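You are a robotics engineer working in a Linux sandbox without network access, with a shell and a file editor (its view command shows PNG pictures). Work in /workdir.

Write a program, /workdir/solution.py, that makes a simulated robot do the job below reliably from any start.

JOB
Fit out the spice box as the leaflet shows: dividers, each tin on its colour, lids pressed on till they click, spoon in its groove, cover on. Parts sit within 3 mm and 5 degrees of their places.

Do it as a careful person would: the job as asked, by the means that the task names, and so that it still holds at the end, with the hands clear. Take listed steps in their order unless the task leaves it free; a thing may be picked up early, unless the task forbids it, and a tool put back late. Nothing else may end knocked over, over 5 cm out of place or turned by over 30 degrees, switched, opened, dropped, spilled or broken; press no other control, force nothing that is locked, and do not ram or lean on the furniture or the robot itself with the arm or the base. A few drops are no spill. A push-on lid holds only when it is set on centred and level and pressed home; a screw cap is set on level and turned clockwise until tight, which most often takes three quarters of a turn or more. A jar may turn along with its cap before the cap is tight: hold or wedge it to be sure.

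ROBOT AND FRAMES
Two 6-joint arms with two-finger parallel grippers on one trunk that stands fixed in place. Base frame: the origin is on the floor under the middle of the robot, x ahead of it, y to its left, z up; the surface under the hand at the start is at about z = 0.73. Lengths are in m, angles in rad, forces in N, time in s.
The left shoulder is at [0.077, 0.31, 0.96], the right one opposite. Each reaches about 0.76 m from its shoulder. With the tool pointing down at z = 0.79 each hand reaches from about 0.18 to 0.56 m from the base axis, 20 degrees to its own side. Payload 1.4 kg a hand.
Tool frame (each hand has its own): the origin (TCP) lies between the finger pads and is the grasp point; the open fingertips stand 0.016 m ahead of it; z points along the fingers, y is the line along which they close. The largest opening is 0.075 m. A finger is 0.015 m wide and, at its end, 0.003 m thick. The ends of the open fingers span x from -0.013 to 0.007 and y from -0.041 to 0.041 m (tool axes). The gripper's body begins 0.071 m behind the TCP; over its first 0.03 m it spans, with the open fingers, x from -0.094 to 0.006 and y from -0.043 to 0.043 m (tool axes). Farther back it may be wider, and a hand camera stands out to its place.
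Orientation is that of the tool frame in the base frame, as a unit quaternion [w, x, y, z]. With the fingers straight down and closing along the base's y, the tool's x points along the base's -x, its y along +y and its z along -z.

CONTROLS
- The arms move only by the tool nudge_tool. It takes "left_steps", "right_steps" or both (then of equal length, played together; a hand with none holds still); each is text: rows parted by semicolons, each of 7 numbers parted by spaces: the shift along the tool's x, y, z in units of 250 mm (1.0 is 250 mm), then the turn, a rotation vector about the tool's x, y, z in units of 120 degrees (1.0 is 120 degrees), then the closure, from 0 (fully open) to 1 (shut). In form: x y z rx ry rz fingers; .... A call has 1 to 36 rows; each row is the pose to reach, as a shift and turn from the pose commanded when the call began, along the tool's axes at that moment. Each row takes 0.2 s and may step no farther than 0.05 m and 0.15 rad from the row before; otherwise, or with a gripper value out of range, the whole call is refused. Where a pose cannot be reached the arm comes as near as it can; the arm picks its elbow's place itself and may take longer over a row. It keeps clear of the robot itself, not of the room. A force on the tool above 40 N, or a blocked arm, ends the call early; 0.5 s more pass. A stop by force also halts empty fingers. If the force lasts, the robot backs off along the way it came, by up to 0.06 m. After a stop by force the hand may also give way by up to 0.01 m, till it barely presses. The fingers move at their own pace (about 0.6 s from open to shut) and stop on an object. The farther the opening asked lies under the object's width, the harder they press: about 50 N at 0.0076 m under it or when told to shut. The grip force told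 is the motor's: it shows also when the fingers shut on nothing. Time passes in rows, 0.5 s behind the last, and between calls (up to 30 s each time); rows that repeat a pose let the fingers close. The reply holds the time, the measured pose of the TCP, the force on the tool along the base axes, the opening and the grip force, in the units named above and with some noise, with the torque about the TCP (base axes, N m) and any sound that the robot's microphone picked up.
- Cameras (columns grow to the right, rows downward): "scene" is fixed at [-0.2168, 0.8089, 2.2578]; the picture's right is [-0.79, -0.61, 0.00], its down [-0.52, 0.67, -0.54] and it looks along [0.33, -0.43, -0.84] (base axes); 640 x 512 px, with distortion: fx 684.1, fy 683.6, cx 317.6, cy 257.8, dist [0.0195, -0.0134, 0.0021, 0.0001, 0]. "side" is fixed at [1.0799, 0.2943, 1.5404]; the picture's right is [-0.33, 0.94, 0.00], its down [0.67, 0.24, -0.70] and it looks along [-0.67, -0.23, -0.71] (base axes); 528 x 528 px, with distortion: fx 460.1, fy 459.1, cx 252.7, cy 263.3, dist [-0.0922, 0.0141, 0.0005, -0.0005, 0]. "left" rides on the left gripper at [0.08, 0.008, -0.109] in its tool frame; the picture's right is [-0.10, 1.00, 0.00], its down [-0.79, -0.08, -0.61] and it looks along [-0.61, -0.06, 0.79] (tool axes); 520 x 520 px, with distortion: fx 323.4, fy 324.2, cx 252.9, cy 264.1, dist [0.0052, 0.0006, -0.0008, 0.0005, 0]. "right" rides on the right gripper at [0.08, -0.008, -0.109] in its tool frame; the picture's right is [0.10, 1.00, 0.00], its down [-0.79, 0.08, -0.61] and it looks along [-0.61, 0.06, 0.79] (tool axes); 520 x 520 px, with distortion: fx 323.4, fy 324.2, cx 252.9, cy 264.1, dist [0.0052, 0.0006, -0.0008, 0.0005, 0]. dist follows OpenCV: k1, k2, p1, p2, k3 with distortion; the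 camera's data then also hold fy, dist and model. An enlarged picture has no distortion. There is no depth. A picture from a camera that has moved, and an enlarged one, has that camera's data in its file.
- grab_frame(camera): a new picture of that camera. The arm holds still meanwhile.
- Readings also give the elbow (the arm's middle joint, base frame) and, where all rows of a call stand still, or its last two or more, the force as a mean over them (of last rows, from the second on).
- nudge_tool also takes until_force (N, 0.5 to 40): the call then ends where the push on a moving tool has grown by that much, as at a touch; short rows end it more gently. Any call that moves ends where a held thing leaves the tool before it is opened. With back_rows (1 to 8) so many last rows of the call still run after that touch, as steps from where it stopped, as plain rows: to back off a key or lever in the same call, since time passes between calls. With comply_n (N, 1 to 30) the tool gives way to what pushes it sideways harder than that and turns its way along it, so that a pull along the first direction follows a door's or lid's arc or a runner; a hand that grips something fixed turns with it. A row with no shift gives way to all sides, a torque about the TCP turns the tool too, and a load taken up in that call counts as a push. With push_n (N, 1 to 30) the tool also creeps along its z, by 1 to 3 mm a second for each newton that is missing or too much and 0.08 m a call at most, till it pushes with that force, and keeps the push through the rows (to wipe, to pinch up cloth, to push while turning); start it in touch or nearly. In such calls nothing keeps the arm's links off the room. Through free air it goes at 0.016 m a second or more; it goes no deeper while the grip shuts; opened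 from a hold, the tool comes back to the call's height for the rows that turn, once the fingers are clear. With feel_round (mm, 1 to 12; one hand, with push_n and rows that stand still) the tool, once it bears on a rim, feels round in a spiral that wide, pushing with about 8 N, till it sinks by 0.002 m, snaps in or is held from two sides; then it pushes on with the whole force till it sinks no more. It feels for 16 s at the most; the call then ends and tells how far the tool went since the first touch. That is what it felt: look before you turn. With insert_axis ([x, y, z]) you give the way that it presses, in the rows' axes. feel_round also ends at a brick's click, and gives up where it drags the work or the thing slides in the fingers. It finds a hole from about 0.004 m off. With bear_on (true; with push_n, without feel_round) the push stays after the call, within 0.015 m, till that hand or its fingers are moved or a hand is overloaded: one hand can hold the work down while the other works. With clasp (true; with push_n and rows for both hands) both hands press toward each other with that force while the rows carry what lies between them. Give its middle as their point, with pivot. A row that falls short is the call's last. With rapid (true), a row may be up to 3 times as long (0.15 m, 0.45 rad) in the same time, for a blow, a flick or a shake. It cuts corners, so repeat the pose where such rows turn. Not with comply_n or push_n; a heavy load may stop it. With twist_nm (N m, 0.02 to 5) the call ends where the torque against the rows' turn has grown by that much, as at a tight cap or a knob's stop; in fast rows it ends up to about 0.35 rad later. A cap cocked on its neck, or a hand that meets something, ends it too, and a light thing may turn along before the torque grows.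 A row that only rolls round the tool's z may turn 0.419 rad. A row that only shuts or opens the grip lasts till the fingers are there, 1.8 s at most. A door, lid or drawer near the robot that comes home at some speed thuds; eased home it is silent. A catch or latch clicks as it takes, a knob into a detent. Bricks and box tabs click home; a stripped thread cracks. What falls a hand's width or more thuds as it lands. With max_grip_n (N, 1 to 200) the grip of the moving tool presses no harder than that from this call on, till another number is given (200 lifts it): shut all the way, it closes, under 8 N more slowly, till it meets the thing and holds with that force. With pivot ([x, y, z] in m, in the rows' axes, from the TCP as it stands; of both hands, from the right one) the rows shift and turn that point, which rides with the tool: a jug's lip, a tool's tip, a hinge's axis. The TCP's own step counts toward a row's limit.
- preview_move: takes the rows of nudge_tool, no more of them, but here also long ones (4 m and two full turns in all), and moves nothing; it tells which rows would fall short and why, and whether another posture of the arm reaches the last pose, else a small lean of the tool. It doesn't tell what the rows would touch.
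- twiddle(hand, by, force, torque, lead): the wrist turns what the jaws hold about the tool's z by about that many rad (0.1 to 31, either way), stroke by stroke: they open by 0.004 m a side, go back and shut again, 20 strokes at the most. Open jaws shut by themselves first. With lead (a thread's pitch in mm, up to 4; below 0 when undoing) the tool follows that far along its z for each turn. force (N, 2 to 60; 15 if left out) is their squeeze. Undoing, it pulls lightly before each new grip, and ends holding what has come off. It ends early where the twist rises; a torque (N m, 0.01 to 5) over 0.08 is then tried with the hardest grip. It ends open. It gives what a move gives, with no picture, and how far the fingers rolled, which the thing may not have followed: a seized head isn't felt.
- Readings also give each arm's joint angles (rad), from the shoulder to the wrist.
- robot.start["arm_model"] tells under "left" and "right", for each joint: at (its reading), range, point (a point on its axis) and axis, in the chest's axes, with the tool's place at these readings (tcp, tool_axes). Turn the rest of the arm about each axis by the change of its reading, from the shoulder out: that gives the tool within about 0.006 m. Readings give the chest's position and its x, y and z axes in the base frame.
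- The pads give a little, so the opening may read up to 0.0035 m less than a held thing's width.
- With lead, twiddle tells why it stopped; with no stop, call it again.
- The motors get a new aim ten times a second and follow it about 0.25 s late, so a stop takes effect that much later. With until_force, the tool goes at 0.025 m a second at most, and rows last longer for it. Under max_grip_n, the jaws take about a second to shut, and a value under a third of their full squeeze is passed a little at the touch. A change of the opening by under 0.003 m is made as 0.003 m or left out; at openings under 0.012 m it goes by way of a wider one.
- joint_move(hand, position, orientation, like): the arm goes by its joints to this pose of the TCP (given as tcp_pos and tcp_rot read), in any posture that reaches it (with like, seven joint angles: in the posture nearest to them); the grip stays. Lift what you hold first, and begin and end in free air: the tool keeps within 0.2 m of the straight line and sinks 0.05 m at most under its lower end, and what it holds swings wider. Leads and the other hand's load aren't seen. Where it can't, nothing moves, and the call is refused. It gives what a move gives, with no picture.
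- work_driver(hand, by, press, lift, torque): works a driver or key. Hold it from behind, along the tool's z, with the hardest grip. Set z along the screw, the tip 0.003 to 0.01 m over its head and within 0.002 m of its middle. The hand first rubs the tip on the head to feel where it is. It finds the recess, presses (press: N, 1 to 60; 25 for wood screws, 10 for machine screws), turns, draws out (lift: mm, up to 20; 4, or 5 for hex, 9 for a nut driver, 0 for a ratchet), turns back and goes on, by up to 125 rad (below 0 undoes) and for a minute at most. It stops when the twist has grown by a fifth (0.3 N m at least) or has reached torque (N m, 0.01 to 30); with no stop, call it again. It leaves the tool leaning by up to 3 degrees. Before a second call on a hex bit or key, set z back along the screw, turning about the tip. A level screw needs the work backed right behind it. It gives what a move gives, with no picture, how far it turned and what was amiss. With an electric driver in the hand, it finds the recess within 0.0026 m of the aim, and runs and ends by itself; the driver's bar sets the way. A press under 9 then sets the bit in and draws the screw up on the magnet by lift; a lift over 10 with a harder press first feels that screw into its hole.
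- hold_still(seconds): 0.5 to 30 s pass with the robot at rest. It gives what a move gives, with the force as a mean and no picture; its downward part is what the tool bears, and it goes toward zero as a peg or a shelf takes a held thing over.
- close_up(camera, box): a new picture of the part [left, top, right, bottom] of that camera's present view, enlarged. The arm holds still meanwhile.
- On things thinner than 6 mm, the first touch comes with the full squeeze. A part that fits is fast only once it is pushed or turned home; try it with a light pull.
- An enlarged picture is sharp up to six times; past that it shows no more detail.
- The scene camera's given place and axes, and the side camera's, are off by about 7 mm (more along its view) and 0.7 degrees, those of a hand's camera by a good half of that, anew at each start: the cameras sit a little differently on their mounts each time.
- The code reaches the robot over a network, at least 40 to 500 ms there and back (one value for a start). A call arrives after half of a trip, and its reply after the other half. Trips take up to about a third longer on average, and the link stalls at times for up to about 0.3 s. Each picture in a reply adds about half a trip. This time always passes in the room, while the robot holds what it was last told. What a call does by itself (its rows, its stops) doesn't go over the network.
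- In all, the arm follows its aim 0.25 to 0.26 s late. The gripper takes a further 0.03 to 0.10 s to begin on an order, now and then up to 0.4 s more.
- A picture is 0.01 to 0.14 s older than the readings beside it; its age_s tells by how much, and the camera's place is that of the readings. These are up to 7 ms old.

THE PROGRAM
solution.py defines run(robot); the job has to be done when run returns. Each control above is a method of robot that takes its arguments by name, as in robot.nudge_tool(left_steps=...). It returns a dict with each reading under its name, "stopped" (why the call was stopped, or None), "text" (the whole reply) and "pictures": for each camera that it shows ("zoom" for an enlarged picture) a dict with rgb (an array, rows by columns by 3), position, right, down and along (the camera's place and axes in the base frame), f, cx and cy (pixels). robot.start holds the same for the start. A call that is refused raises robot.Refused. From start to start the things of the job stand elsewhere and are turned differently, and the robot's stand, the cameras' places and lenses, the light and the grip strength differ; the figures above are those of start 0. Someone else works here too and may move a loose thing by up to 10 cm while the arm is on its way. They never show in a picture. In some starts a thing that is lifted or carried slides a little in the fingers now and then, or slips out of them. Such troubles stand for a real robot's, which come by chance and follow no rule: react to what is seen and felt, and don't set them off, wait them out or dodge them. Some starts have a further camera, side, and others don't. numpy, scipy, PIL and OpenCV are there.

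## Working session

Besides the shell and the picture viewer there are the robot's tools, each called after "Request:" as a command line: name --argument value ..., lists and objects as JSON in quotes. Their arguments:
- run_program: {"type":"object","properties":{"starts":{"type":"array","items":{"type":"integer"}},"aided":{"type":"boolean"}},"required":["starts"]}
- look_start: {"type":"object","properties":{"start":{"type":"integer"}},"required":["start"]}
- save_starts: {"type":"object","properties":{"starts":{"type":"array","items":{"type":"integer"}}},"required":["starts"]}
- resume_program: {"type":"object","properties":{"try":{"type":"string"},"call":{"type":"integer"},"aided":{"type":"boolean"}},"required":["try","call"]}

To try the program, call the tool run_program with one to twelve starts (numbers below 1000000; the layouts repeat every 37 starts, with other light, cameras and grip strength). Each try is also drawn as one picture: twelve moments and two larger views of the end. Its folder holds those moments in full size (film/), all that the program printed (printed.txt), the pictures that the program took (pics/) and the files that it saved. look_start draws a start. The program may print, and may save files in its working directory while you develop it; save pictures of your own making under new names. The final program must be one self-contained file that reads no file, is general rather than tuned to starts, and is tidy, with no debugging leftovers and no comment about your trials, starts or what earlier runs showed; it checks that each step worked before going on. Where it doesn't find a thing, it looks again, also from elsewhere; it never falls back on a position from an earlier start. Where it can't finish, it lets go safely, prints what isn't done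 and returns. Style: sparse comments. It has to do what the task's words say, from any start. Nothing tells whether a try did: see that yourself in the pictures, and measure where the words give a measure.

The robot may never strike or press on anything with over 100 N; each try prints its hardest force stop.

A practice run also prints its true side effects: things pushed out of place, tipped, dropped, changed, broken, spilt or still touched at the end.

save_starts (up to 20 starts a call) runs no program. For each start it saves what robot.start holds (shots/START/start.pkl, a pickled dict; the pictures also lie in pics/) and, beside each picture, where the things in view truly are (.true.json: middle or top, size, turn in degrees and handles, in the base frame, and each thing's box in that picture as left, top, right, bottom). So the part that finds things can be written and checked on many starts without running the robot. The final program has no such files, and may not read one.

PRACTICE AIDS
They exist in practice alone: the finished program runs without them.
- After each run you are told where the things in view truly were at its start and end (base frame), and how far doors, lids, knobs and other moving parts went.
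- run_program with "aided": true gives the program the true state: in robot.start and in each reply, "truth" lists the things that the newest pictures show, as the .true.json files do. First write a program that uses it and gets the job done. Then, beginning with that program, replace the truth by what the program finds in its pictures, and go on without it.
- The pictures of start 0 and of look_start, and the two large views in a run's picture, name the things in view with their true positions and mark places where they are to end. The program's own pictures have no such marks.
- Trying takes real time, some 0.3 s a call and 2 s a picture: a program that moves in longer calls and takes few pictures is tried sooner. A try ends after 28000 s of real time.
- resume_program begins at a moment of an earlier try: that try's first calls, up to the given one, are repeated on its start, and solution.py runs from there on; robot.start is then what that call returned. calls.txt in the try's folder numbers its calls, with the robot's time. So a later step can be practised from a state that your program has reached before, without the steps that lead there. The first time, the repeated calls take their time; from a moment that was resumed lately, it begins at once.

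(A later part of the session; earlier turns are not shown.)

Request:
run_program --starts '[189,190,191,192,193,194,195,196,197,198,199,200]'

```text
start 189: the program ran to its end; ended at 1575 s after 814 calls; force stops 0; side effects: none; picture: runs/074_start189/film.png
truly, at the start (base frame, m): spice box middle [0.484, 0.146, 0.749], turned -81.0 degrees; long divider middle [0.434, 0.4, 0.749], turned -96.0 degrees; short divider middle [0.4, 0.404, 0.749], turned -96.0 degrees; short divider middle [0.366, 0.408, 0.749], turned -96.0 degrees; cardamom tin middle [0.415, -0.057, 0.751], turned -157.0 degrees; ginger tin middle [0.329, -0.024, 0.751], turned 174.0 degrees; cinnamon tin middle [0.449, -0.307, 0.751], turned -38.0 degrees; cloves tin middle [0.577, -0.134, 0.751], turned -117.0 degrees; pepper tin middle [0.347, -0.154, 0.751], turned 54.0 degrees; fennel tin middle [0.353, -0.333, 0.751], turned 35.0 degrees; steel spice spoon middle [0.302, 0.193, 0.733], turned -122.0 degrees; spice box cover middle [0.61, 0.471, 0.768], turned 87.0 degrees; tin lid middle [0.504, -0.015, 0.742], turned -102.0 degrees; tin lid middle [0.491, -0.132, 0.742], turned -90.0 degrees; tin lid middle [0.48, -0.219, 0.742], turned -111.0 degrees; tin lid middle [0.62, -0.056, 0.742], turned -82.0 degrees
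truly, at the end (base frame, m): spice box middle [0.484, 0.146, 0.749], turned -81.0 degrees; long divider middle [0.502, 0.149, 0.753], turned 99.0 degrees; short divider middle [0.507, 0.119, 0.753], turned -171.0 degrees; short divider middle [0.497, 0.178, 0.753], turned -171.0 degrees; cardamom tin middle [0.523, 0.21, 0.761], turned -148.0 degrees; ginger tin middle [0.531, 0.152, 0.761], turned -178.0 degrees; cloves tin middle [0.462, 0.202, 0.761], turned -77.0 degrees; pepper tin middle [0.472, 0.144, 0.761], turned 156.0 degrees; fennel tin middle [0.483, 0.084, 0.761], turned 78.0 degrees; steel spice spoon middle [0.424, 0.136, 0.763], turned -81.0 degrees; spice box cover middle [0.483, 0.146, 0.798], turned 99.0 degrees; tin lid middle [0.462, 0.202, 0.787], turned -94.0 degrees; tin lid middle [0.531, 0.152, 0.787], turned 69.0 degrees; tin lid middle [0.483, 0.084, 0.787], turned 79.0 degrees; tin lid middle [0.541, 0.094, 0.787], turned -28.0 degrees; tin lid middle [0.523, 0.21, 0.787], turned 170.0 degrees
The spice box is fitted out and covered.

start 190: the program did not end by itself; ended at 356 s after 110 calls; force stops 0; side effects: none; picture: runs/074_start190/film.png
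truly, at the start (base frame, m): spice box middle [0.473, 0.16, 0.749], turned -96.0 degrees; long divider middle [0.325, 0.288, 0.749], turned -73.0 degrees; short divider middle [0.292, 0.279, 0.749], turned -73.0 degrees; short divider middle [0.26, 0.269, 0.749], turned -73.0 degrees; cardamom tin middle [0.275, -0.311, 0.751], turned -150.0 degrees; ginger tin middle [0.256, -0.001, 0.751], turned 146.0 degrees; cinnamon tin middle [0.381, -0.163, 0.751], turned 91.0 degrees; cloves tin middle [0.398, -0.277, 0.751], turned 118.0 degrees; pepper tin middle [0.274, -0.173, 0.751], turned -116.0 degrees; fennel tin middle [0.347, -0.014, 0.751], turned -60.0 degrees; steel spice spoon middle [0.308, 0.105, 0.733], turned 60.0 degrees; spice box cover middle [0.478, 0.406, 0.768], turned -95.0 degrees; tin lid middle [0.454, -0.123, 0.742], turned -155.0 degrees; tin lid middle [0.659, -0.147, 0.742], turned -122.0 degrees; tin lid middle [0.45, -0.024, 0.742], turned -48.0 degrees; tin lid middle [0.546, -0.014, 0.742], turned 87.0 degrees
truly, at the end (base frame, m): spice box middle [0.473, 0.16, 0.749], turned -96.0 degrees; long divider middle [0.519, 0.163, 0.757], turned -90.0 degrees; short divider middle [0.293, 0.279, 0.749], turned -73.0 degrees; short divider middle [0.26, 0.269, 0.749], turned -73.0 degrees; cardamom tin middle [0.275, -0.311, 0.751], turned -150.0 degrees; ginger tin middle [0.256, -0.001, 0.751], turned 146.0 degrees; cinnamon tin middle [0.381, -0.163, 0.751], turned 91.0 degrees; cloves tin middle [0.398, -0.277, 0.751], turned 118.0 degrees; pepper tin middle [0.274, -0.173, 0.751], turned -116.0 degrees; fennel tin middle [0.347, -0.014, 0.751], turned -60.0 degrees; steel spice spoon middle [0.308, 0.105, 0.733], turned 60.0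 degrees; spice box cover middle [0.478, 0.406, 0.768], turned -95.0 degrees; tin lid middle [0.454, -0.123, 0.742], turned -155.0 degrees; tin lid middle [0.659, -0.147, 0.742], turned -122.0 degrees; tin lid middle [0.45, -0.024, 0.742], turned -48.0 degrees; tin lid middle [0.546, -0.014, 0.742], turned 87.0 degrees

start 191: the program ran to its end; ended at 1695 s after 862 calls; force stops 0; side effects: none; picture: runs/074_start191/film.png
truly, at the start (base frame, m): spice box middle [0.473, 0.098, 0.749], turned -102.0 degrees; long divider middle [0.333, 0.312, 0.749], turned -97.0 degrees; short divider middle [0.299, 0.315, 0.749], turned -97.0 degrees; short divider middle [0.266, 0.319, 0.749], turned -97.0 degrees; cardamom tin middle [0.362, -0.156, 0.751], turned -65.0 degrees; ginger tin middle [0.275, -0.072, 0.751], turned 45.0 degrees; cinnamon tin middle [0.275, -0.234, 0.751], turned -77.0 degrees; cloves tin middle [0.354, -0.376, 0.751], turned 160.0 degrees; pepper tin middle [0.267, -0.352, 0.751], turned 65.0 degrees; fennel tin middle [0.369, -0.067, 0.751], turned -11.0 degrees; steel spice spoon middle [0.276, 0.129, 0.74], turned -103.0 degrees; spice box cover middle [0.482, 0.386, 0.768], turned 83.0 degrees; tin lid middle [0.45, -0.085, 0.742], turned -90.0 degrees; tin lid middle [0.566, -0.153, 0.742], turned -91.0 degrees; tin lid middle [0.355, -0.277, 0.742], turned 117.0 degrees; tin lid middle [0.533, -0.069, 0.742], turned -52.0 degrees
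truly, at the end (base frame, m): spice box middle [0.473, 0.098, 0.749], turned -102.0 degrees; long divider middle [0.491, 0.094, 0.753], turned -102.0 degrees; short divider middle [0.485, 0.065, 0.753], turned 168.0 degrees; short divider middle [0.497, 0.123, 0.753], turned 168.0 degrees; cardamom tin middle [0.533, 0.145, 0.761], turned -65.0 degrees; ginger tin middle [0.52, 0.087, 0.761], turned 77.0 degrees; cinnamon tin middle [0.509, 0.028, 0.761], turned -126.0 degrees; cloves tin middle [0.474, 0.159, 0.761], turned -152.0 degrees; pepper tin middle [0.461, 0.1, 0.761], turned -144.0 degrees; fennel tin middle [0.449, 0.041, 0.761], turned -21.0 degrees; steel spice spoon middle [0.414, 0.108, 0.763], turned -102.0 degrees; spice box cover middle [0.472, 0.099, 0.798], turned -102.0 degrees; tin lid middle [0.474, 0.159, 0.787], turned -72.0 degrees; tin lid middle [0.52, 0.087, 0.787], turned 89.0 degrees; tin lid middle [0.449, 0.041, 0.787], turned 165.0 degrees; tin lid middle [0.533, 0.145, 0.787], turned 101.0 degrees
The spice box is fitted out and covered.

start 192: the program ran to its end; ended at 1474 s after 733 calls; force stops 0; side effects: none; picture: runs/074_start192/film.png
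truly, at the start (base frame, m): spice box middle [0.422, 0.081, 0.749], turned -91.0 degrees; long divider middle [0.326, 0.34, 0.749], turned -93.0 degrees; short divider middle [0.292, 0.342, 0.749], turned -93.0 degrees; short divider middle [0.258, 0.343, 0.749], turned -93.0 degrees; cardamom tin middle [0.544, -0.075, 0.751], turned 96.0 degrees; ginger tin middle [0.283, -0.016, 0.751], turned -25.0 degrees; cinnamon tin middle [0.271, -0.231, 0.751], turned 18.0 degrees; cloves tin middle [0.346, -0.348, 0.751], turned 19.0 degrees; pepper tin middle [0.295, -0.106, 0.751], turned 71.0 degrees; fennel tin middle [0.465, -0.106, 0.751], turned 73.0 degrees; steel spice spoon middle [0.271, 0.18, 0.739], turned -91.0 degrees; spice box cover middle [0.479, 0.325, 0.768], turned -84.0 degrees; tin lid middle [0.555, -0.004, 0.742], turned -2.0 degrees; tin lid middle [0.345, -0.219, 0.742], turned -91.0 degrees; tin lid middle [0.548, -0.154, 0.742], turned -28.0 degrees; tin lid middle [0.65, -0.269, 0.742], turned -67.0 degrees
truly, at the end (base frame, m): spice box middle [0.422, 0.081, 0.749], turned -91.0 degrees; long divider middle [0.44, 0.08, 0.753], turned 89.0 degrees; short divider middle [0.439, 0.051, 0.753], turned 179.0 degrees; short divider middle [0.441, 0.11, 0.753], turned 179.0 degrees; cardamom tin middle [0.471, 0.14, 0.761], turned -130.0 degrees; ginger tin middle [0.469, 0.081, 0.761], turned -11.0 degrees; cinnamon tin middle [0.469, 0.02, 0.761], turned 0.0 degrees; cloves tin middle [0.41, 0.141, 0.761], turned 73.0 degrees; pepper tin middle [0.41, 0.081, 0.761], turned 147.0 degrees; fennel tin middle [0.407, 0.021, 0.761], turned 89.0 degrees; steel spice spoon middle [0.361, 0.082, 0.763], turned -91.0 degrees; spice box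 cover middle [0.421, 0.082, 0.798], turned -91.0 degrees; tin lid middle [0.471, 0.14, 0.787], turned 14.0 degrees; tin lid middle [0.407, 0.021, 0.787], turned 45.0 degrees; tin lid middle [0.469, 0.081, 0.787], turned -24.0 degrees; tin lid middle [0.41, 0.141, 0.787], turned 143.0 degrees
The spice box is fitted out and covered.

start 193: the program ran to its end; ended at 1632 s after 764 calls; force stops 0; side effects: none; picture: runs/074_start193/film.png
truly, at the start (base frame, m): spice box middle [0.571, 0.105, 0.749], turned -88.0 degrees; long divider middle [0.462, 0.37, 0.749], turned -90.0 degrees; short divider middle [0.428, 0.371, 0.749], turned -90.0 degrees; short divider middle [0.394, 0.371, 0.749], turned -90.0 degrees; cardamom tin middle [0.385, -0.329, 0.751], turned -69.0 degrees; ginger tin middle [0.342, -0.25, 0.751], turned -82.0 degrees; cinnamon tin middle [0.672, -0.352, 0.751], turned 140.0 degrees; cloves tin middle [0.58, -0.33, 0.751], turned 118.0 degrees; pepper tin middle [0.406, -0.169, 0.751], turned -166.0 degrees; fennel tin middle [0.736, -0.208, 0.751], turned 28.0 degrees; steel spice spoon middle [0.397, 0.163, 0.74], turned -84.0 degrees; spice box cover middle [0.617, 0.421, 0.768], turned -172.0 degrees; tin lid middle [0.554, -0.089, 0.742], turned -77.0 degrees; tin lid middle [0.521, -0.19, 0.742], turned 25.0 degrees; tin lid middle [0.49, -0.279, 0.742], turned -78.0 degrees; tin lid middle [0.631, -0.114, 0.742], turned -96.0 degrees
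truly, at the end (base frame, m): spice box middle [0.541, 0.116, 0.749], turned -85.0 degrees; long divider middle [0.559, 0.117, 0.753], turned -85.0 degrees; short divider middle [0.562, 0.087, 0.753], turned -175.0 degrees; short divider middle [0.556, 0.147, 0.753], turned -175.0 degrees; cardamom tin middle [0.584, 0.18, 0.761], turned -18.0 degrees; ginger tin middle [0.589, 0.12, 0.761], turned -34.0 degrees; cinnamon tin middle [0.595, 0.059, 0.761], turned -153.0 degrees; cloves tin middle [0.524, 0.173, 0.761], turned 169.0 degrees; pepper tin middle [0.53, 0.113, 0.761], turned -126.0 degrees; fennel tin middle [0.534, 0.056, 0.761], turned 65.0 degrees; steel spice spoon middle [0.48, 0.109, 0.763], turned -85.0 degrees; spice box cover middle [0.54, 0.116, 0.798], turned 95.0 degrees; tin lid middle [0.53, 0.113, 0.787], turned 79.0 degrees; tin lid middle [0.534, 0.056, 0.787], turned 46.0 degrees; tin lid middle [0.589, 0.12, 0.787], turned -14.0 degrees; tin lid middle [0.584, 0.18, 0.787], turned -32.0 degrees
The spice box is fitted out and covered.

start 194: the program ran to its end; ended at 1757 s after 761 calls; force stops 0; side effects: none; picture: runs/074_start194/film.png
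truly, at the start (base frame, m): spice box middle [0.485, 0.14, 0.749], turned -93.0 degrees; long divider middle [0.4, 0.407, 0.749], turned -98.0 degrees; short divider middle [0.366, 0.411, 0.749], turned -98.0 degrees; short divider middle [0.333, 0.416, 0.749], turned -98.0 degrees; cardamom tin middle [0.612, -0.316, 0.751], turned -9.0 degrees; ginger tin middle [0.316, -0.022, 0.751], turned -56.0 degrees; cinnamon tin middle [0.597, -0.032, 0.751], turned 133.0 degrees; cloves tin middle [0.509, -0.027, 0.751], turned -59.0 degrees; pepper tin middle [0.371, -0.154, 0.751], turned -114.0 degrees; fennel tin middle [0.399, -0.039, 0.751], turned -77.0 degrees; steel spice spoon middle [0.312, 0.27, 0.733], turned -47.0 degrees; spice box cover middle [0.53, 0.419, 0.768], turned -91.0 degrees; tin lid middle [0.687, -0.221, 0.742], turned 71.0 degrees; tin lid middle [0.657, -0.143, 0.742], turned -90.0 degrees; tin lid middle [0.489, -0.239, 0.742], turned -65.0 degrees; tin lid middle [0.387, -0.241, 0.742], turned 72.0 degrees
truly, at the end (base frame, m): spice box middle [0.485, 0.14, 0.749], turned -93.0 degrees; long divider middle [0.503, 0.139, 0.753], turned 87.0 degrees; short divider middle [0.502, 0.109, 0.753], turned 177.0 degrees; short divider middle [0.505, 0.169, 0.753], turned 177.0 degrees; cardamom tin middle [0.536, 0.199, 0.761], turned 42.0 degrees; ginger tin middle [0.534, 0.138, 0.761], turned -24.0 degrees; cinnamon tin middle [0.529, 0.078, 0.761], turned 146.0 degrees; cloves tin middle [0.476, 0.201, 0.761], turned -75.0 degrees; pepper tin middle [0.474, 0.141, 0.761], turned -57.0 degrees; fennel tin middle [0.47, 0.081, 0.761], turned -79.0 degrees; steel spice spoon middle [0.424, 0.145, 0.763], turned -93.0 degrees; spice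 box cover middle [0.484, 0.141, 0.798], turned 87.0 degrees; tin lid middle [0.534, 0.138, 0.787], turned 158.0 degrees; tin lid middle [0.536, 0.199, 0.787], turned -122.0 degrees; tin lid middle [0.529, 0.078, 0.787], turned -24.0 degrees; tin lid middle [0.47, 0.081, 0.787], turned 100.0 degrees
The spice box is fitted out and covered.

start 195: the program ran to its end; ended at 1411 s after 678 calls; force stops 0; side effects: none; picture: runs/074_start195/film.png
truly, at the start (base frame, m): spice box middle [0.456, 0.161, 0.749], turned -90.0 degrees; long divider middle [0.377, 0.395, 0.749], turned -95.0 degrees; short divider middle [0.343, 0.398, 0.749], turned -95.0 degrees; short divider middle [0.309, 0.401, 0.749], turned -95.0 degrees; cardamom tin middle [0.331, -0.12, 0.751], turned -104.0 degrees; ginger tin middle [0.613, -0.029, 0.751], turned 88.0 degrees; cinnamon tin middle [0.329, -0.236, 0.751], turned -170.0 degrees; cloves tin middle [0.575, -0.109, 0.751], turned 17.0 degrees; pepper tin middle [0.375, -0.02, 0.751], turned -75.0 degrees; fennel tin middle [0.319, 0.268, 0.751], turned 7.0 degrees; steel spice spoon middle [0.328, 0.104, 0.742], turned -101.0 degrees; spice box cover middle [0.521, 0.434, 0.768], turned -95.0 degrees; tin lid middle [0.544, -0.017, 0.742], turned -83.0 degrees; tin lid middle [0.422, -0.156, 0.742], turned -81.0 degrees; tin lid middle [0.493, -0.263, 0.742], turned -44.0 degrees; tin lid middle [0.607, 0.232, 0.742], turned -168.0 degrees
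truly, at the end (base frame, m): spice box middle [0.456, 0.161, 0.749], turned -89.0 degrees; long divider middle [0.475, 0.161, 0.753], turned 91.0 degrees; short divider middle [0.475, 0.132, 0.753], turned -179.0 degrees; short divider middle [0.474, 0.191, 0.753], turned -180.0 degrees; cardamom tin middle [0.505, 0.221, 0.761], turned 0.0 degrees; ginger tin middle [0.504, 0.162, 0.761], turned 164.0 degrees; cinnamon tin middle [0.505, 0.102, 0.761], turned -144.0 degrees; cloves tin middle [0.444, 0.221, 0.761], turned 47.0 degrees; pepper tin middle [0.445, 0.161, 0.761], turned -30.0 degrees; fennel tin middle [0.445, 0.101, 0.761], turned -25.0 degrees; steel spice spoon middle [0.396, 0.16, 0.763], turned -89.0 degrees; spice box cover middle [0.455, 0.162, 0.798], turned -90.0 degrees; tin lid middle [0.505, 0.221, 0.787], turned -82.0 degrees; tin lid middle [0.504, 0.162, 0.787], turned -36.0 degrees; tin lid middle [0.444, 0.221, 0.787], turned -168.0 degrees; tin lid middle [0.505, 0.102, 0.787], turned 36.0 degrees
The spice box is fitted out and covered.

start 196: the program ran to its end; ended at 432 s after 142 calls; force stops 0; side effects: none; picture: runs/074_start196/film.png
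truly, at the start (base frame, m): spice box middle [0.548, 0.066, 0.749], turned -88.0 degrees; long divider middle [0.426, 0.273, 0.749], turned -100.0 degrees; short divider middle [0.393, 0.279, 0.749], turned -100.0 degrees; short divider middle [0.359, 0.284, 0.749], turned -100.0 degrees; cardamom tin middle [0.379, -0.163, 0.751], turned -88.0 degrees; ginger tin middle [0.464, -0.117, 0.751], turned 121.0 degrees; cinnamon tin middle [0.452, -0.208, 0.751], turned 39.0 degrees; cloves tin middle [0.445, -0.368, 0.751], turned -91.0 degrees; pepper tin middle [0.366, -0.066, 0.751], turned 1.0 degrees; fennel tin middle [0.54, -0.263, 0.751], turned -162.0 degrees; steel spice spoon middle [0.406, 0.073, 0.744], turned -76.0 degrees; spice box cover middle [0.573, 0.328, 0.768], turned -82.0 degrees; tin lid middle [0.545, -0.08, 0.742], turned -85.0 degrees; tin lid middle [0.785, -0.177, 0.742], turned -77.0 degrees; tin lid middle [0.528, -0.362, 0.742], turned -124.0 degrees; tin lid middle [0.775, -0.274, 0.742], turned 114.0 degrees
truly, at the end (base frame, m): spice box middle [0.577, 0.065, 0.749], turned -87.0 degrees; long divider middle [0.426, 0.273, 0.749], turned -100.0 degrees; short divider middle [0.393, 0.279, 0.749], turned -100.0 degrees; short divider middle [0.359, 0.284, 0.749], turned -100.0 degrees; cardamom tin middle [0.379, -0.163, 0.751], turned -88.0 degrees; ginger tin middle [0.464, -0.117, 0.751], turned 121.0 degrees; cinnamon tin middle [0.452, -0.208, 0.751], turned 39.0 degrees; cloves tin middle [0.445, -0.368, 0.751], turned -91.0 degrees; pepper tin middle [0.366, -0.066, 0.751], turned 1.0 degrees; fennel tin middle [0.54, -0.263, 0.751], turned -162.0 degrees; steel spice spoon middle [0.406, 0.073, 0.744], turned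 -76.0 degrees; spice box cover middle [0.573, 0.328, 0.768], turned -82.0 degrees; tin lid middle [0.545, -0.08, 0.742], turned -85.0 degrees; tin lid middle [0.785, -0.177, 0.742], turned -77.0 degrees; tin lid middle [0.528, -0.362, 0.742], turned -124.0 degrees; tin lid middle [0.775, -0.274, 0.742], turned 114.0 degrees
Stopped: the long divider could not be put in its place.
Not done: long divider, short divider, short divider, red tin, yellow tin, green tin, blue tin, black tin, purple tin, lid, lid, lid, lid, lid, lid, spoon, cover.

start 197: the program ran to its end; ended at 1868 s after 705 calls; force stops 0; side effects: none; picture: runs/074_start197/film.png
truly, at the start (base frame, m): spice box middle [0.423, 0.184, 0.749], turned -173.0 degrees; long divider middle [0.32, 0.418, 0.749], turned -99.0 degrees; short divider middle [0.286, 0.423, 0.749], turned -99.0 degrees; short divider middle [0.252, 0.428, 0.749], turned -99.0 degrees; cardamom tin middle [0.29, -0.125, 0.751], turned -85.0 degrees; ginger tin middle [0.312, 0.032, 0.751], turned 149.0 degrees; cinnamon tin middle [0.213, -0.226, 0.751], turned 172.0 degrees; cloves tin middle [0.309, -0.205, 0.751], turned 27.0 degrees; pepper tin middle [0.477, -0.04, 0.751], turned -110.0 degrees; fennel tin middle [0.363, -0.343, 0.751], turned 114.0 degrees; steel spice spoon middle [0.204, 0.093, 0.733], turned -72.0 degrees; spice box cover middle [0.482, 0.477, 0.768], turned -8.0 degrees; tin lid middle [0.312, -0.053, 0.742], turned -88.0 degrees; tin lid middle [0.43, -0.122, 0.742], turned -102.0 degrees; tin lid middle [0.471, -0.237, 0.742], turned 115.0 degrees; tin lid middle [0.563, -0.142, 0.742], turned -73.0 degrees
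truly, at the end (base frame, m): spice box middle [0.423, 0.184, 0.749], turned -173.0 degrees; long divider middle [0.425, 0.166, 0.753], turned -172.0 degrees; short divider middle [0.395, 0.162, 0.753], turned 98.0 degrees; short divider middle [0.455, 0.17, 0.753], turned 97.0 degrees; cardamom tin middle [0.49, 0.143, 0.761], turned -78.0 degrees; ginger tin middle [0.429, 0.136, 0.761], turned 141.0 degrees; cloves tin middle [0.481, 0.202, 0.761], turned 50.0 degrees; pepper tin middle [0.42, 0.196, 0.761], turned -101.0 degrees; fennel tin middle [0.361, 0.188, 0.761], turned -119.0 degrees; spice box cover middle [0.423, 0.185, 0.798], turned 7.0 degrees; tin lid middle [0.42, 0.196, 0.787], turned -52.0 degrees; tin lid middle [0.49, 0.143, 0.787], turned -77.0 degrees; tin lid middle [0.37, 0.129, 0.787], turned 153.0 degrees; tin lid middle [0.429, 0.136, 0.787], turned -36.0 degrees; tin lid middle [0.361, 0.188, 0.787], turned -119.0 degrees; tin lid middle [0.481, 0.202, 0.787], turned 42.0 degrees
The spice box is fitted out and covered.

start 198: the program ran to its end; ended at 1913 s after 824 calls; force stops 0; side effects: none; picture: runs/074_start198/film.png
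truly, at the start (base frame, m): spice box middle [0.491, 0.13, 0.749], turned 160.0 degrees; long divider middle [0.373, 0.416, 0.749], turned -79.0 degrees; short divider middle [0.34, 0.409, 0.749], turned -79.0 degrees; short divider middle [0.307, 0.402, 0.749], turned -79.0 degrees; cardamom tin middle [0.626, -0.052, 0.751], turned 149.0 degrees; ginger tin middle [0.322, 0.032, 0.751], turned -10.0 degrees; cinnamon tin middle [0.42, -0.123, 0.751], turned 116.0 degrees; cloves tin middle [0.466, -0.28, 0.751], turned 3.0 degrees; pepper tin middle [0.329, -0.061, 0.751], turned -143.0 degrees; fennel tin middle [0.421, -0.036, 0.751], turned -45.0 degrees; steel spice spoon middle [0.322, 0.247, 0.739], turned 110.0 degrees; spice box cover middle [0.527, 0.379, 0.768], turned 0.0 degrees; tin lid middle [0.512, -0.036, 0.742], turned 2.0 degrees; tin lid middle [0.661, -0.288, 0.742], turned -150.0 degrees; tin lid middle [0.479, -0.203, 0.742], turned -96.0 degrees; tin lid middle [0.761, -0.068, 0.742], turned 150.0 degrees
truly, at the end (base frame, m): spice box middle [0.491, 0.13, 0.749], turned 160.0 degrees; long divider middle [0.485, 0.113, 0.753], turned 160.0 degrees; short divider middle [0.457, 0.123, 0.753], turned -110.0 degrees; short divider middle [0.514, 0.103, 0.753], turned -110.0 degrees; cardamom tin middle [0.532, 0.064, 0.761], turned 168.0 degrees; ginger tin middle [0.475, 0.083, 0.761], turned 75.0 degrees; cinnamon tin middle [0.417, 0.106, 0.761], turned 96.0 degrees; cloves tin middle [0.552, 0.12, 0.761], turned 87.0 degrees; pepper tin middle [0.496, 0.14, 0.761], turned -41.0 degrees; fennel tin middle [0.439, 0.162, 0.761], turned -66.0 degrees; steel spice spoon middle [0.513, 0.187, 0.763], turned 160.0 degrees; spice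 box cover middle [0.493, 0.131, 0.798], turned 160.0 degrees; tin lid middle [0.496, 0.14, 0.787], turned 13.0 degrees; tin lid middle [0.552, 0.12, 0.787], turned -81.0 degrees; tin lid middle [0.417, 0.106, 0.787], turned -71.0 degrees; tin lid middle [0.532, 0.064, 0.787], turned -115.0 degrees
The spice box is fitted out and covered.

start 199: the program ran to its end; ended at 1673 s after 788 calls; force stops 0; side effects: none; picture: runs/074_start199/film.png
truly, at the start (base frame, m): spice box middle [0.51, 0.151, 0.749], turned -96.0 degrees; long divider middle [0.404, 0.414, 0.749], turned -111.0 degrees; short divider middle [0.372, 0.426, 0.749], turned -111.0 degrees; short divider middle [0.34, 0.438, 0.749], turned -111.0 degrees; cardamom tin middle [0.607, -0.191, 0.751], turned -129.0 degrees; ginger tin middle [0.355, -0.009, 0.751], turned 64.0 degrees; cinnamon tin middle [0.444, -0.348, 0.751], turned 75.0 degrees; cloves tin middle [0.317, -0.229, 0.751], turned 75.0 degrees; pepper tin middle [0.296, -0.097, 0.751], turned -87.0 degrees; fennel tin middle [0.409, -0.103, 0.751], turned -109.0 degrees; steel spice spoon middle [0.323, 0.211, 0.733], turned -112.0 degrees; spice box cover middle [0.637, 0.468, 0.768], turned 87.0 degrees; tin lid middle [0.466, -0.011, 0.742], turned -107.0 degrees; tin lid middle [0.483, -0.11, 0.742], turned -95.0 degrees; tin lid middle [0.451, -0.268, 0.742], turned 93.0 degrees; tin lid middle [0.553, -0.031, 0.742], turned 108.0 degrees
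truly, at the end (base frame, m): spice box middle [0.51, 0.151, 0.749], turned -96.0 degrees; long divider middle [0.528, 0.149, 0.753], turned -96.0 degrees; short divider middle [0.525, 0.119, 0.753], turned 174.0 degrees; short divider middle [0.531, 0.179, 0.753], turned 174.0 degrees; cardamom tin middle [0.564, 0.206, 0.761], turned -104.0 degrees; ginger tin middle [0.557, 0.146, 0.761], turned 102.0 degrees; cinnamon tin middle [0.551, 0.087, 0.761], turned 129.0 degrees; cloves tin middle [0.503, 0.211, 0.761], turned 100.0 degrees; pepper tin middle [0.497, 0.152, 0.761], turned -34.0 degrees; fennel tin middle [0.493, 0.094, 0.761], turned -114.0 degrees; steel spice spoon middle [0.449, 0.157, 0.763], turned -96.0 degrees; spice box cover middle [0.509, 0.152, 0.798], turned 84.0 degrees; tin lid middle [0.503, 0.211, 0.787], turned -68.0 degrees; tin lid middle [0.497, 0.152, 0.787], turned -70.0 degrees; tin lid middle [0.557, 0.146, 0.787], turned 147.0 degrees; tin lid middle [0.564, 0.206, 0.787], turned 132.0 degrees
The spice box is fitted out and covered.

start 200: the program ran to its end; ended at 1688 s after 739 calls; force stops 0; side effects: none; picture: runs/074_start200/film.png
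truly, at the start (base frame, m): spice box middle [0.474, 0.153, 0.749], turned -86.0 degrees; long divider middle [0.344, 0.375, 0.749], turned -90.0 degrees; short divider middle [0.31, 0.375, 0.749], turned -90.0 degrees; short divider middle [0.276, 0.375, 0.749], turned -90.0 degrees; cardamom tin middle [0.483, -0.182, 0.751], turned -91.0 degrees; ginger tin middle [0.275, -0.327, 0.751], turned 157.0 degrees; cinnamon tin middle [0.283, 0.044, 0.751], turned -16.0 degrees; cloves tin middle [0.468, -0.263, 0.751], turned 56.0 degrees; pepper tin middle [0.273, -0.15, 0.751], turned -147.0 degrees; fennel tin middle [0.264, -0.033, 0.751], turned -160.0 degrees; steel spice spoon middle [0.246, 0.369, 0.733], turned 89.0 degrees; spice box cover middle [0.471, 0.406, 0.768], turned 85.0 degrees; tin lid middle [0.356, -0.017, 0.742], turned 80.0 degrees; tin lid middle [0.466, -0.004, 0.742], turned 68.0 degrees; tin lid middle [0.571, -0.147, 0.742], turned -108.0 degrees; tin lid middle [0.471, -0.081, 0.742], turned 93.0 degrees
truly, at the end (base frame, m): spice box middle [0.474, 0.153, 0.749], turned -86.0 degrees; long divider middle [0.493, 0.155, 0.753], turned 94.0 degrees; short divider middle [0.495, 0.125, 0.753], turned -176.0 degrees; short divider middle [0.49, 0.185, 0.753], turned -176.0 degrees; cardamom tin middle [0.517, 0.216, 0.761], turned 32.0 degrees; ginger tin middle [0.523, 0.159, 0.761], turned -62.0 degrees; cinnamon tin middle [0.527, 0.097, 0.761], turned 5.0 degrees; cloves tin middle [0.457, 0.212, 0.761], turned 92.0 degrees; pepper tin middle [0.462, 0.151, 0.761], turned -125.0 degrees; fennel tin middle [0.468, 0.093, 0.761], turned -142.0 degrees; steel spice spoon middle [0.414, 0.149, 0.763], turned -86.0 degrees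; spice box cover middle [0.473, 0.154, 0.798], turned 94.0 degrees; tin lid middle [0.457, 0.212, 0.787], turned 115.0 degrees; tin lid middle [0.462, 0.151, 0.787], turned 73.0 degrees; tin lid middle [0.523, 0.159, 0.787], turned -163.0 degrees; tin lid middle [0.517, 0.216, 0.787], turned 128.0 degrees
The spice box is fitted out and covered.
```

```bash
cd /workdir; ls runs/074_start190 runs/074_start196; cat runs/074_start190/printed.txt; tail -45 runs/074_start190/calls.txt | cut -c1-200; dmesg 2>/dev/null | tail -5; free -m
```

```text
runs/074_start190:
calls.txt
film
film.png
pics
printed.txt
solution.py

runs/074_start196:
calls.txt
film
film.png
pics
printed.txt
solution.py
66 167.2 s grab_frame
67 183.1 s nudge_tool
68 183.3 s grab_frame
69 186.9 s nudge_tool
70 187.1 s grab_frame
71 203.5 s nudge_tool
72 208.1 s nudge_tool
73 209.0 s joint_move
74 209.2 s grab_frame
75 213.2 s nudge_tool
76 213.3 s grab_frame
77 225.1 s nudge_tool
78 225.3 s grab_frame
79 228.5 s nudge_tool
80 228.6 s grab_frame
81 241.8 s nudge_tool
82 242.0 s grab_frame
83 246.6 s nudge_tool
84 246.8 s grab_frame
85 256.3 s nudge_tool
86 256.5 s grab_frame
87 262.0 s nudge_tool
88 262.1 s grab_frame
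89 269.6 s nudge_tool
90 273.3 s nudge_tool
91 277.0 s nudge_tool
92 277.1 s grab_frame
93 281.4 s nudge_tool
94 281.6 s grab_frame
95 297.1 s nudge_tool
96 297.2 s grab_frame
97 300.1 s nudge_tool
98 300.2 s grab_frame
99 312.5 s nudge_tool
100 312.6 s grab_frame
101 316.7 s nudge_tool
102 316.8 s grab_frame
103 330.6 s nudge_tool
104 330.8 s grab_frame
105 335.5 s nudge_tool
106 335.6 s grab_frame
107 352.0 s nudge_tool
108 352.1 s grab_frame
109 355.8 s nudge_tool
110 355.9 s grab_frame
               total        used        free      shared  buff/cache   available
Mem:            3984         394        3556          13         273        3590
Swap:              0           0           0
```

```bash
cd /workdir && sed -n 38,145p runs/074_start196/calls.txt | cut -c1-110; ls tmp/*.py | tr '\n' ' ' | head -c 1500; cat tmp/h1.py | head -40
```

```text
38 62.0 s grab_frame
39 68.1 s nudge_tool
40 68.3 s grab_frame
41 72.6 s nudge_tool
42 88.9 s nudge_tool
43 89.0 s grab_frame
44 92.1 s nudge_tool
45 93.0 s joint_move
46 96.0 s nudge_tool
47 96.3 s grab_frame
48 99.5 s nudge_tool
49 99.6 s grab_frame
50 106.0 s nudge_tool
51 106.1 s grab_frame
52 110.2 s nudge_tool
53 110.3 s grab_frame
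54 120.1 s nudge_tool
55 120.3 s grab_frame
56 124.3 s nudge_tool
57 124.5 s grab_frame
58 133.4 s nudge_tool
59 133.8 s grab_frame
60 137.8 s nudge_tool
61 137.9 s grab_frame
62 146.9 s nudge_tool
63 147.0 s grab_frame
64 151.0 s nudge_tool
65 151.2 s grab_frame
66 160.8 s nudge_tool
67 160.9 s grab_frame
68 165.0 s nudge_tool
69 165.1 s grab_frame
70 175.5 s nudge_tool
71 175.6 s grab_frame
72 179.6 s nudge_tool
73 179.8 s grab_frame
74 189.6 s nudge_tool
75 189.7 s grab_frame
76 193.7 s nudge_tool
77 193.8 s grab_frame
78 202.9 s nudge_tool
79 203.1 s grab_frame
80 207.1 s nudge_tool
81 207.2 s grab_frame
82 216.2 s nudge_tool
83 216.4 s grab_frame
84 220.4 s nudge_tool
85 220.6 s grab_frame
86 229.9 s nudge_tool
87 230.0 s grab_frame
88 234.1 s nudge_tool
89 234.2 s grab_frame
90 243.3 s nudge_tool
91 243.5 s grab_frame
92 247.5 s nudge_tool
93 247.7 s grab_frame
94 257.1 s nudge_tool
95 257.3 s grab_frame
96 261.3 s nudge_tool
97 261.5 s grab_frame
98 270.5 s nudge_tool
99 270.6 s grab_frame
100 274.6 s nudge_tool
101 274.8 s grab_frame
102 283.9 s nudge_tool
103 284.1 s grab_frame
104 288.1 s nudge_tool
105 288.3 s grab_frame
106 297.5 s nudge_tool
107 297.6 s grab_frame
108 301.6 s nudge_tool
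109 301.9 s grab_frame
110 311.3 s nudge_tool
111 311.5 s grab_frame
112 315.5 s nudge_tool
113 315.7 s grab_frame
114 325.0 s nudge_tool
115 325.1 s grab_frame
116 329.2 s nudge_tool
117 329.3 s grab_frame
118 338.8 s nudge_tool
119 339.0 s grab_frame
120 343.0 s nudge_tool
121 343.2 s grab_frame
122 353.9 s nudge_tool
123 354.0 s grab_frame
124 358.1 s nudge_tool
125 358.2 s grab_frame
126 367.9 s nudge_tool
127 368.1 s grab_frame
128 372.1 s nudge_tool
129 372.2 s grab_frame
130 381.5 s nudge_tool
131 381.7 s grab_frame
132 385.7 s nudge_tool
133 385.9 s grab_frame
134 389.8 s nudge_tool
135 390.3 s grab_frame
136 394.6 s nudge_tool
137 395.0 s grab_frame
138 409.0 s nudge_tool
139 409.6 s grab_frame
140 414.0 s nudge_tool
141 414.4 s grab_frame
142 431.9 s nudge_tool
tmp/acc.py tmp/b1.py tmp/b2.py tmp/b3.py tmp/ba.py tmp/bed.py tmp/c1.py tmp/c187.py tmp/ck.py tmp/cmp065.py tmp/cv.py tmp/d1.py tmp/d2.py tmp/d3.py tmp/d4.py tmp/d5.py tmp/d6.py tmp/dn.py tmp/dr.py tmp/e1.py tmp/e2.py tmp/e3.py tmp/e4.py tmp/e5.py tmp/e6.py tmp/e60.py tmp/e61.py tmp/e62.py tmp/e63.py tmp/e64.py tmp/e65.py tmp/e66.py tmp/e7.py tmp/e70.py tmp/e71.py tmp/e72.py tmp/e73.py tmp/e74.py tmp/e80.py tmp/e81.py tmp/e82.py tmp/e83.py tmp/e84.py tmp/ed.py tmp/ev.py tmp/ev2.py tmp/f1.py tmp/f2.py tmp/f3.py tmp/fin.py tmp/final_v1.py tmp/final_v2.py tmp/final_v3.py tmp/final_v4.py tmp/final_v5.py tmp/h1.py tmp/h2.py tmp/h3.py tmp/h4.py tmp/h5.py tmp/h6.py tmp/h7.py tmp/h8.py tmp/h9.py tmp/hd.py tmp/hs.py tmp/ik1.py tmp/ik2.py tmp/k.py tmp/k1.py tmp/k2.py tmp/k3.py tmp/k4.py tmp/kin0.py tmp/kp.py tmp/kp2.py tmp/l1.py tmp/l2.py tmp/l3.py tmp/l4.py tmp/lh.py tmp/lids37.py tmp/m1.py tmp/m2.py tmp/m3.py tmp/m4.py tmp/m5.py tmp/m6.py tmp/map187.py tmp/mont.py tmp/near.py tmp/o1.py tmp/o2.py tmp/o3.py tmp/o4.py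 tmp/o5.py tmp/o6.py tmp/o7.py tmp/o8.py tmp/off.py tmp/ortho.py tmp/p1.py tmp/p2.py tmp/p3.py tmp/pipe171.py tmp/pl.py tmp/pl2.py tmp/plan37.py tmp/r1.py tmp/r13.py tmp/r2.py tmp/r3.py tmp/r4.py tmp/r5.py tmp/r6.py tmp/rel.py tmp/res.py tmp/rp.py tmp/s4.py tmp/s5.py tmp/s6.py tmp/s7.py tmp/sd.py tmp/sd2.py tmp/sl.py tmp/sl2.py tmp/sl3.py tmp/sp.py tmp/sp2.py tmp/sp3.py tmp/sp4.py tmp/st.py tmp/sv.py tmp/sv2.py tmp/sv3.py tmp/sv4.py tmp/t1.py tmp/t2.py tmp/t3.py tmp/t4.py tfrom tmp.rp import *; from tmp.ck import at
import sys
NAMES=dict(red='cinnamon',yellow='ginger',green='cardamom',blue='fennel',black='pepper',purple='cloves')
def views_at(J,run,c,n=2):
    P=Player(glob.glob(f'/workdir/runs/{run}*')[0]); out=[]
    for i in sorted(P.pic):
        if i+P.base<=c and P.L[i][0]=='grab_frame': out.append(i)
    V=[]
    for i in out[-n:]:
        v=View(loadpic(P.pic[i])); a=J.arms[P.L[i][1]['camera']=='right']; a.skew=np.eye(4); v.arm=a; v.opening=0; a.place(v); V.append(v)
    return V,P.L[out[-1]][2].get('truth')
if __name__=='__main__':
  os.chdir('/workdir/tmp')
  for run,ck,name,c in [a.split(',') for a in sys.argv[1:]]:
    J=at(run,ck); W=J.world; th=[t for t in W.parts if t.name.startswith(name)][0]; V,tr=views_at(J,run,int(c)); W.take(th); th.last=None
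    tt=[t for t in tr if NAMES.get(name,name) in t['name']][0]; print(run,tt['centre'],tt['yaw'],tt['tilt']); W.tried=[]; t0=time.time()
    print(W.hunt(th,V,np.array(tt['centre'])+[.03,-.02,0]),th.astray,'%.1fs'%(time.time()-t0))
    for score, worth, gap, T, fits in W.tried: print("   guess %.2f %.2f gap %.0f" % (score, worth, gap * 1e3), apply(T,[0,0,.021 if th.kind=='tin' else .003]) * 1e3, "tilt %.0f yaw %.0f" % (np.degrees(np.arccos(T[2, 2])),np.degrees(yaw_of(T))), *["%.2f/%d" % (f.support, f.count) for f in fits])
```

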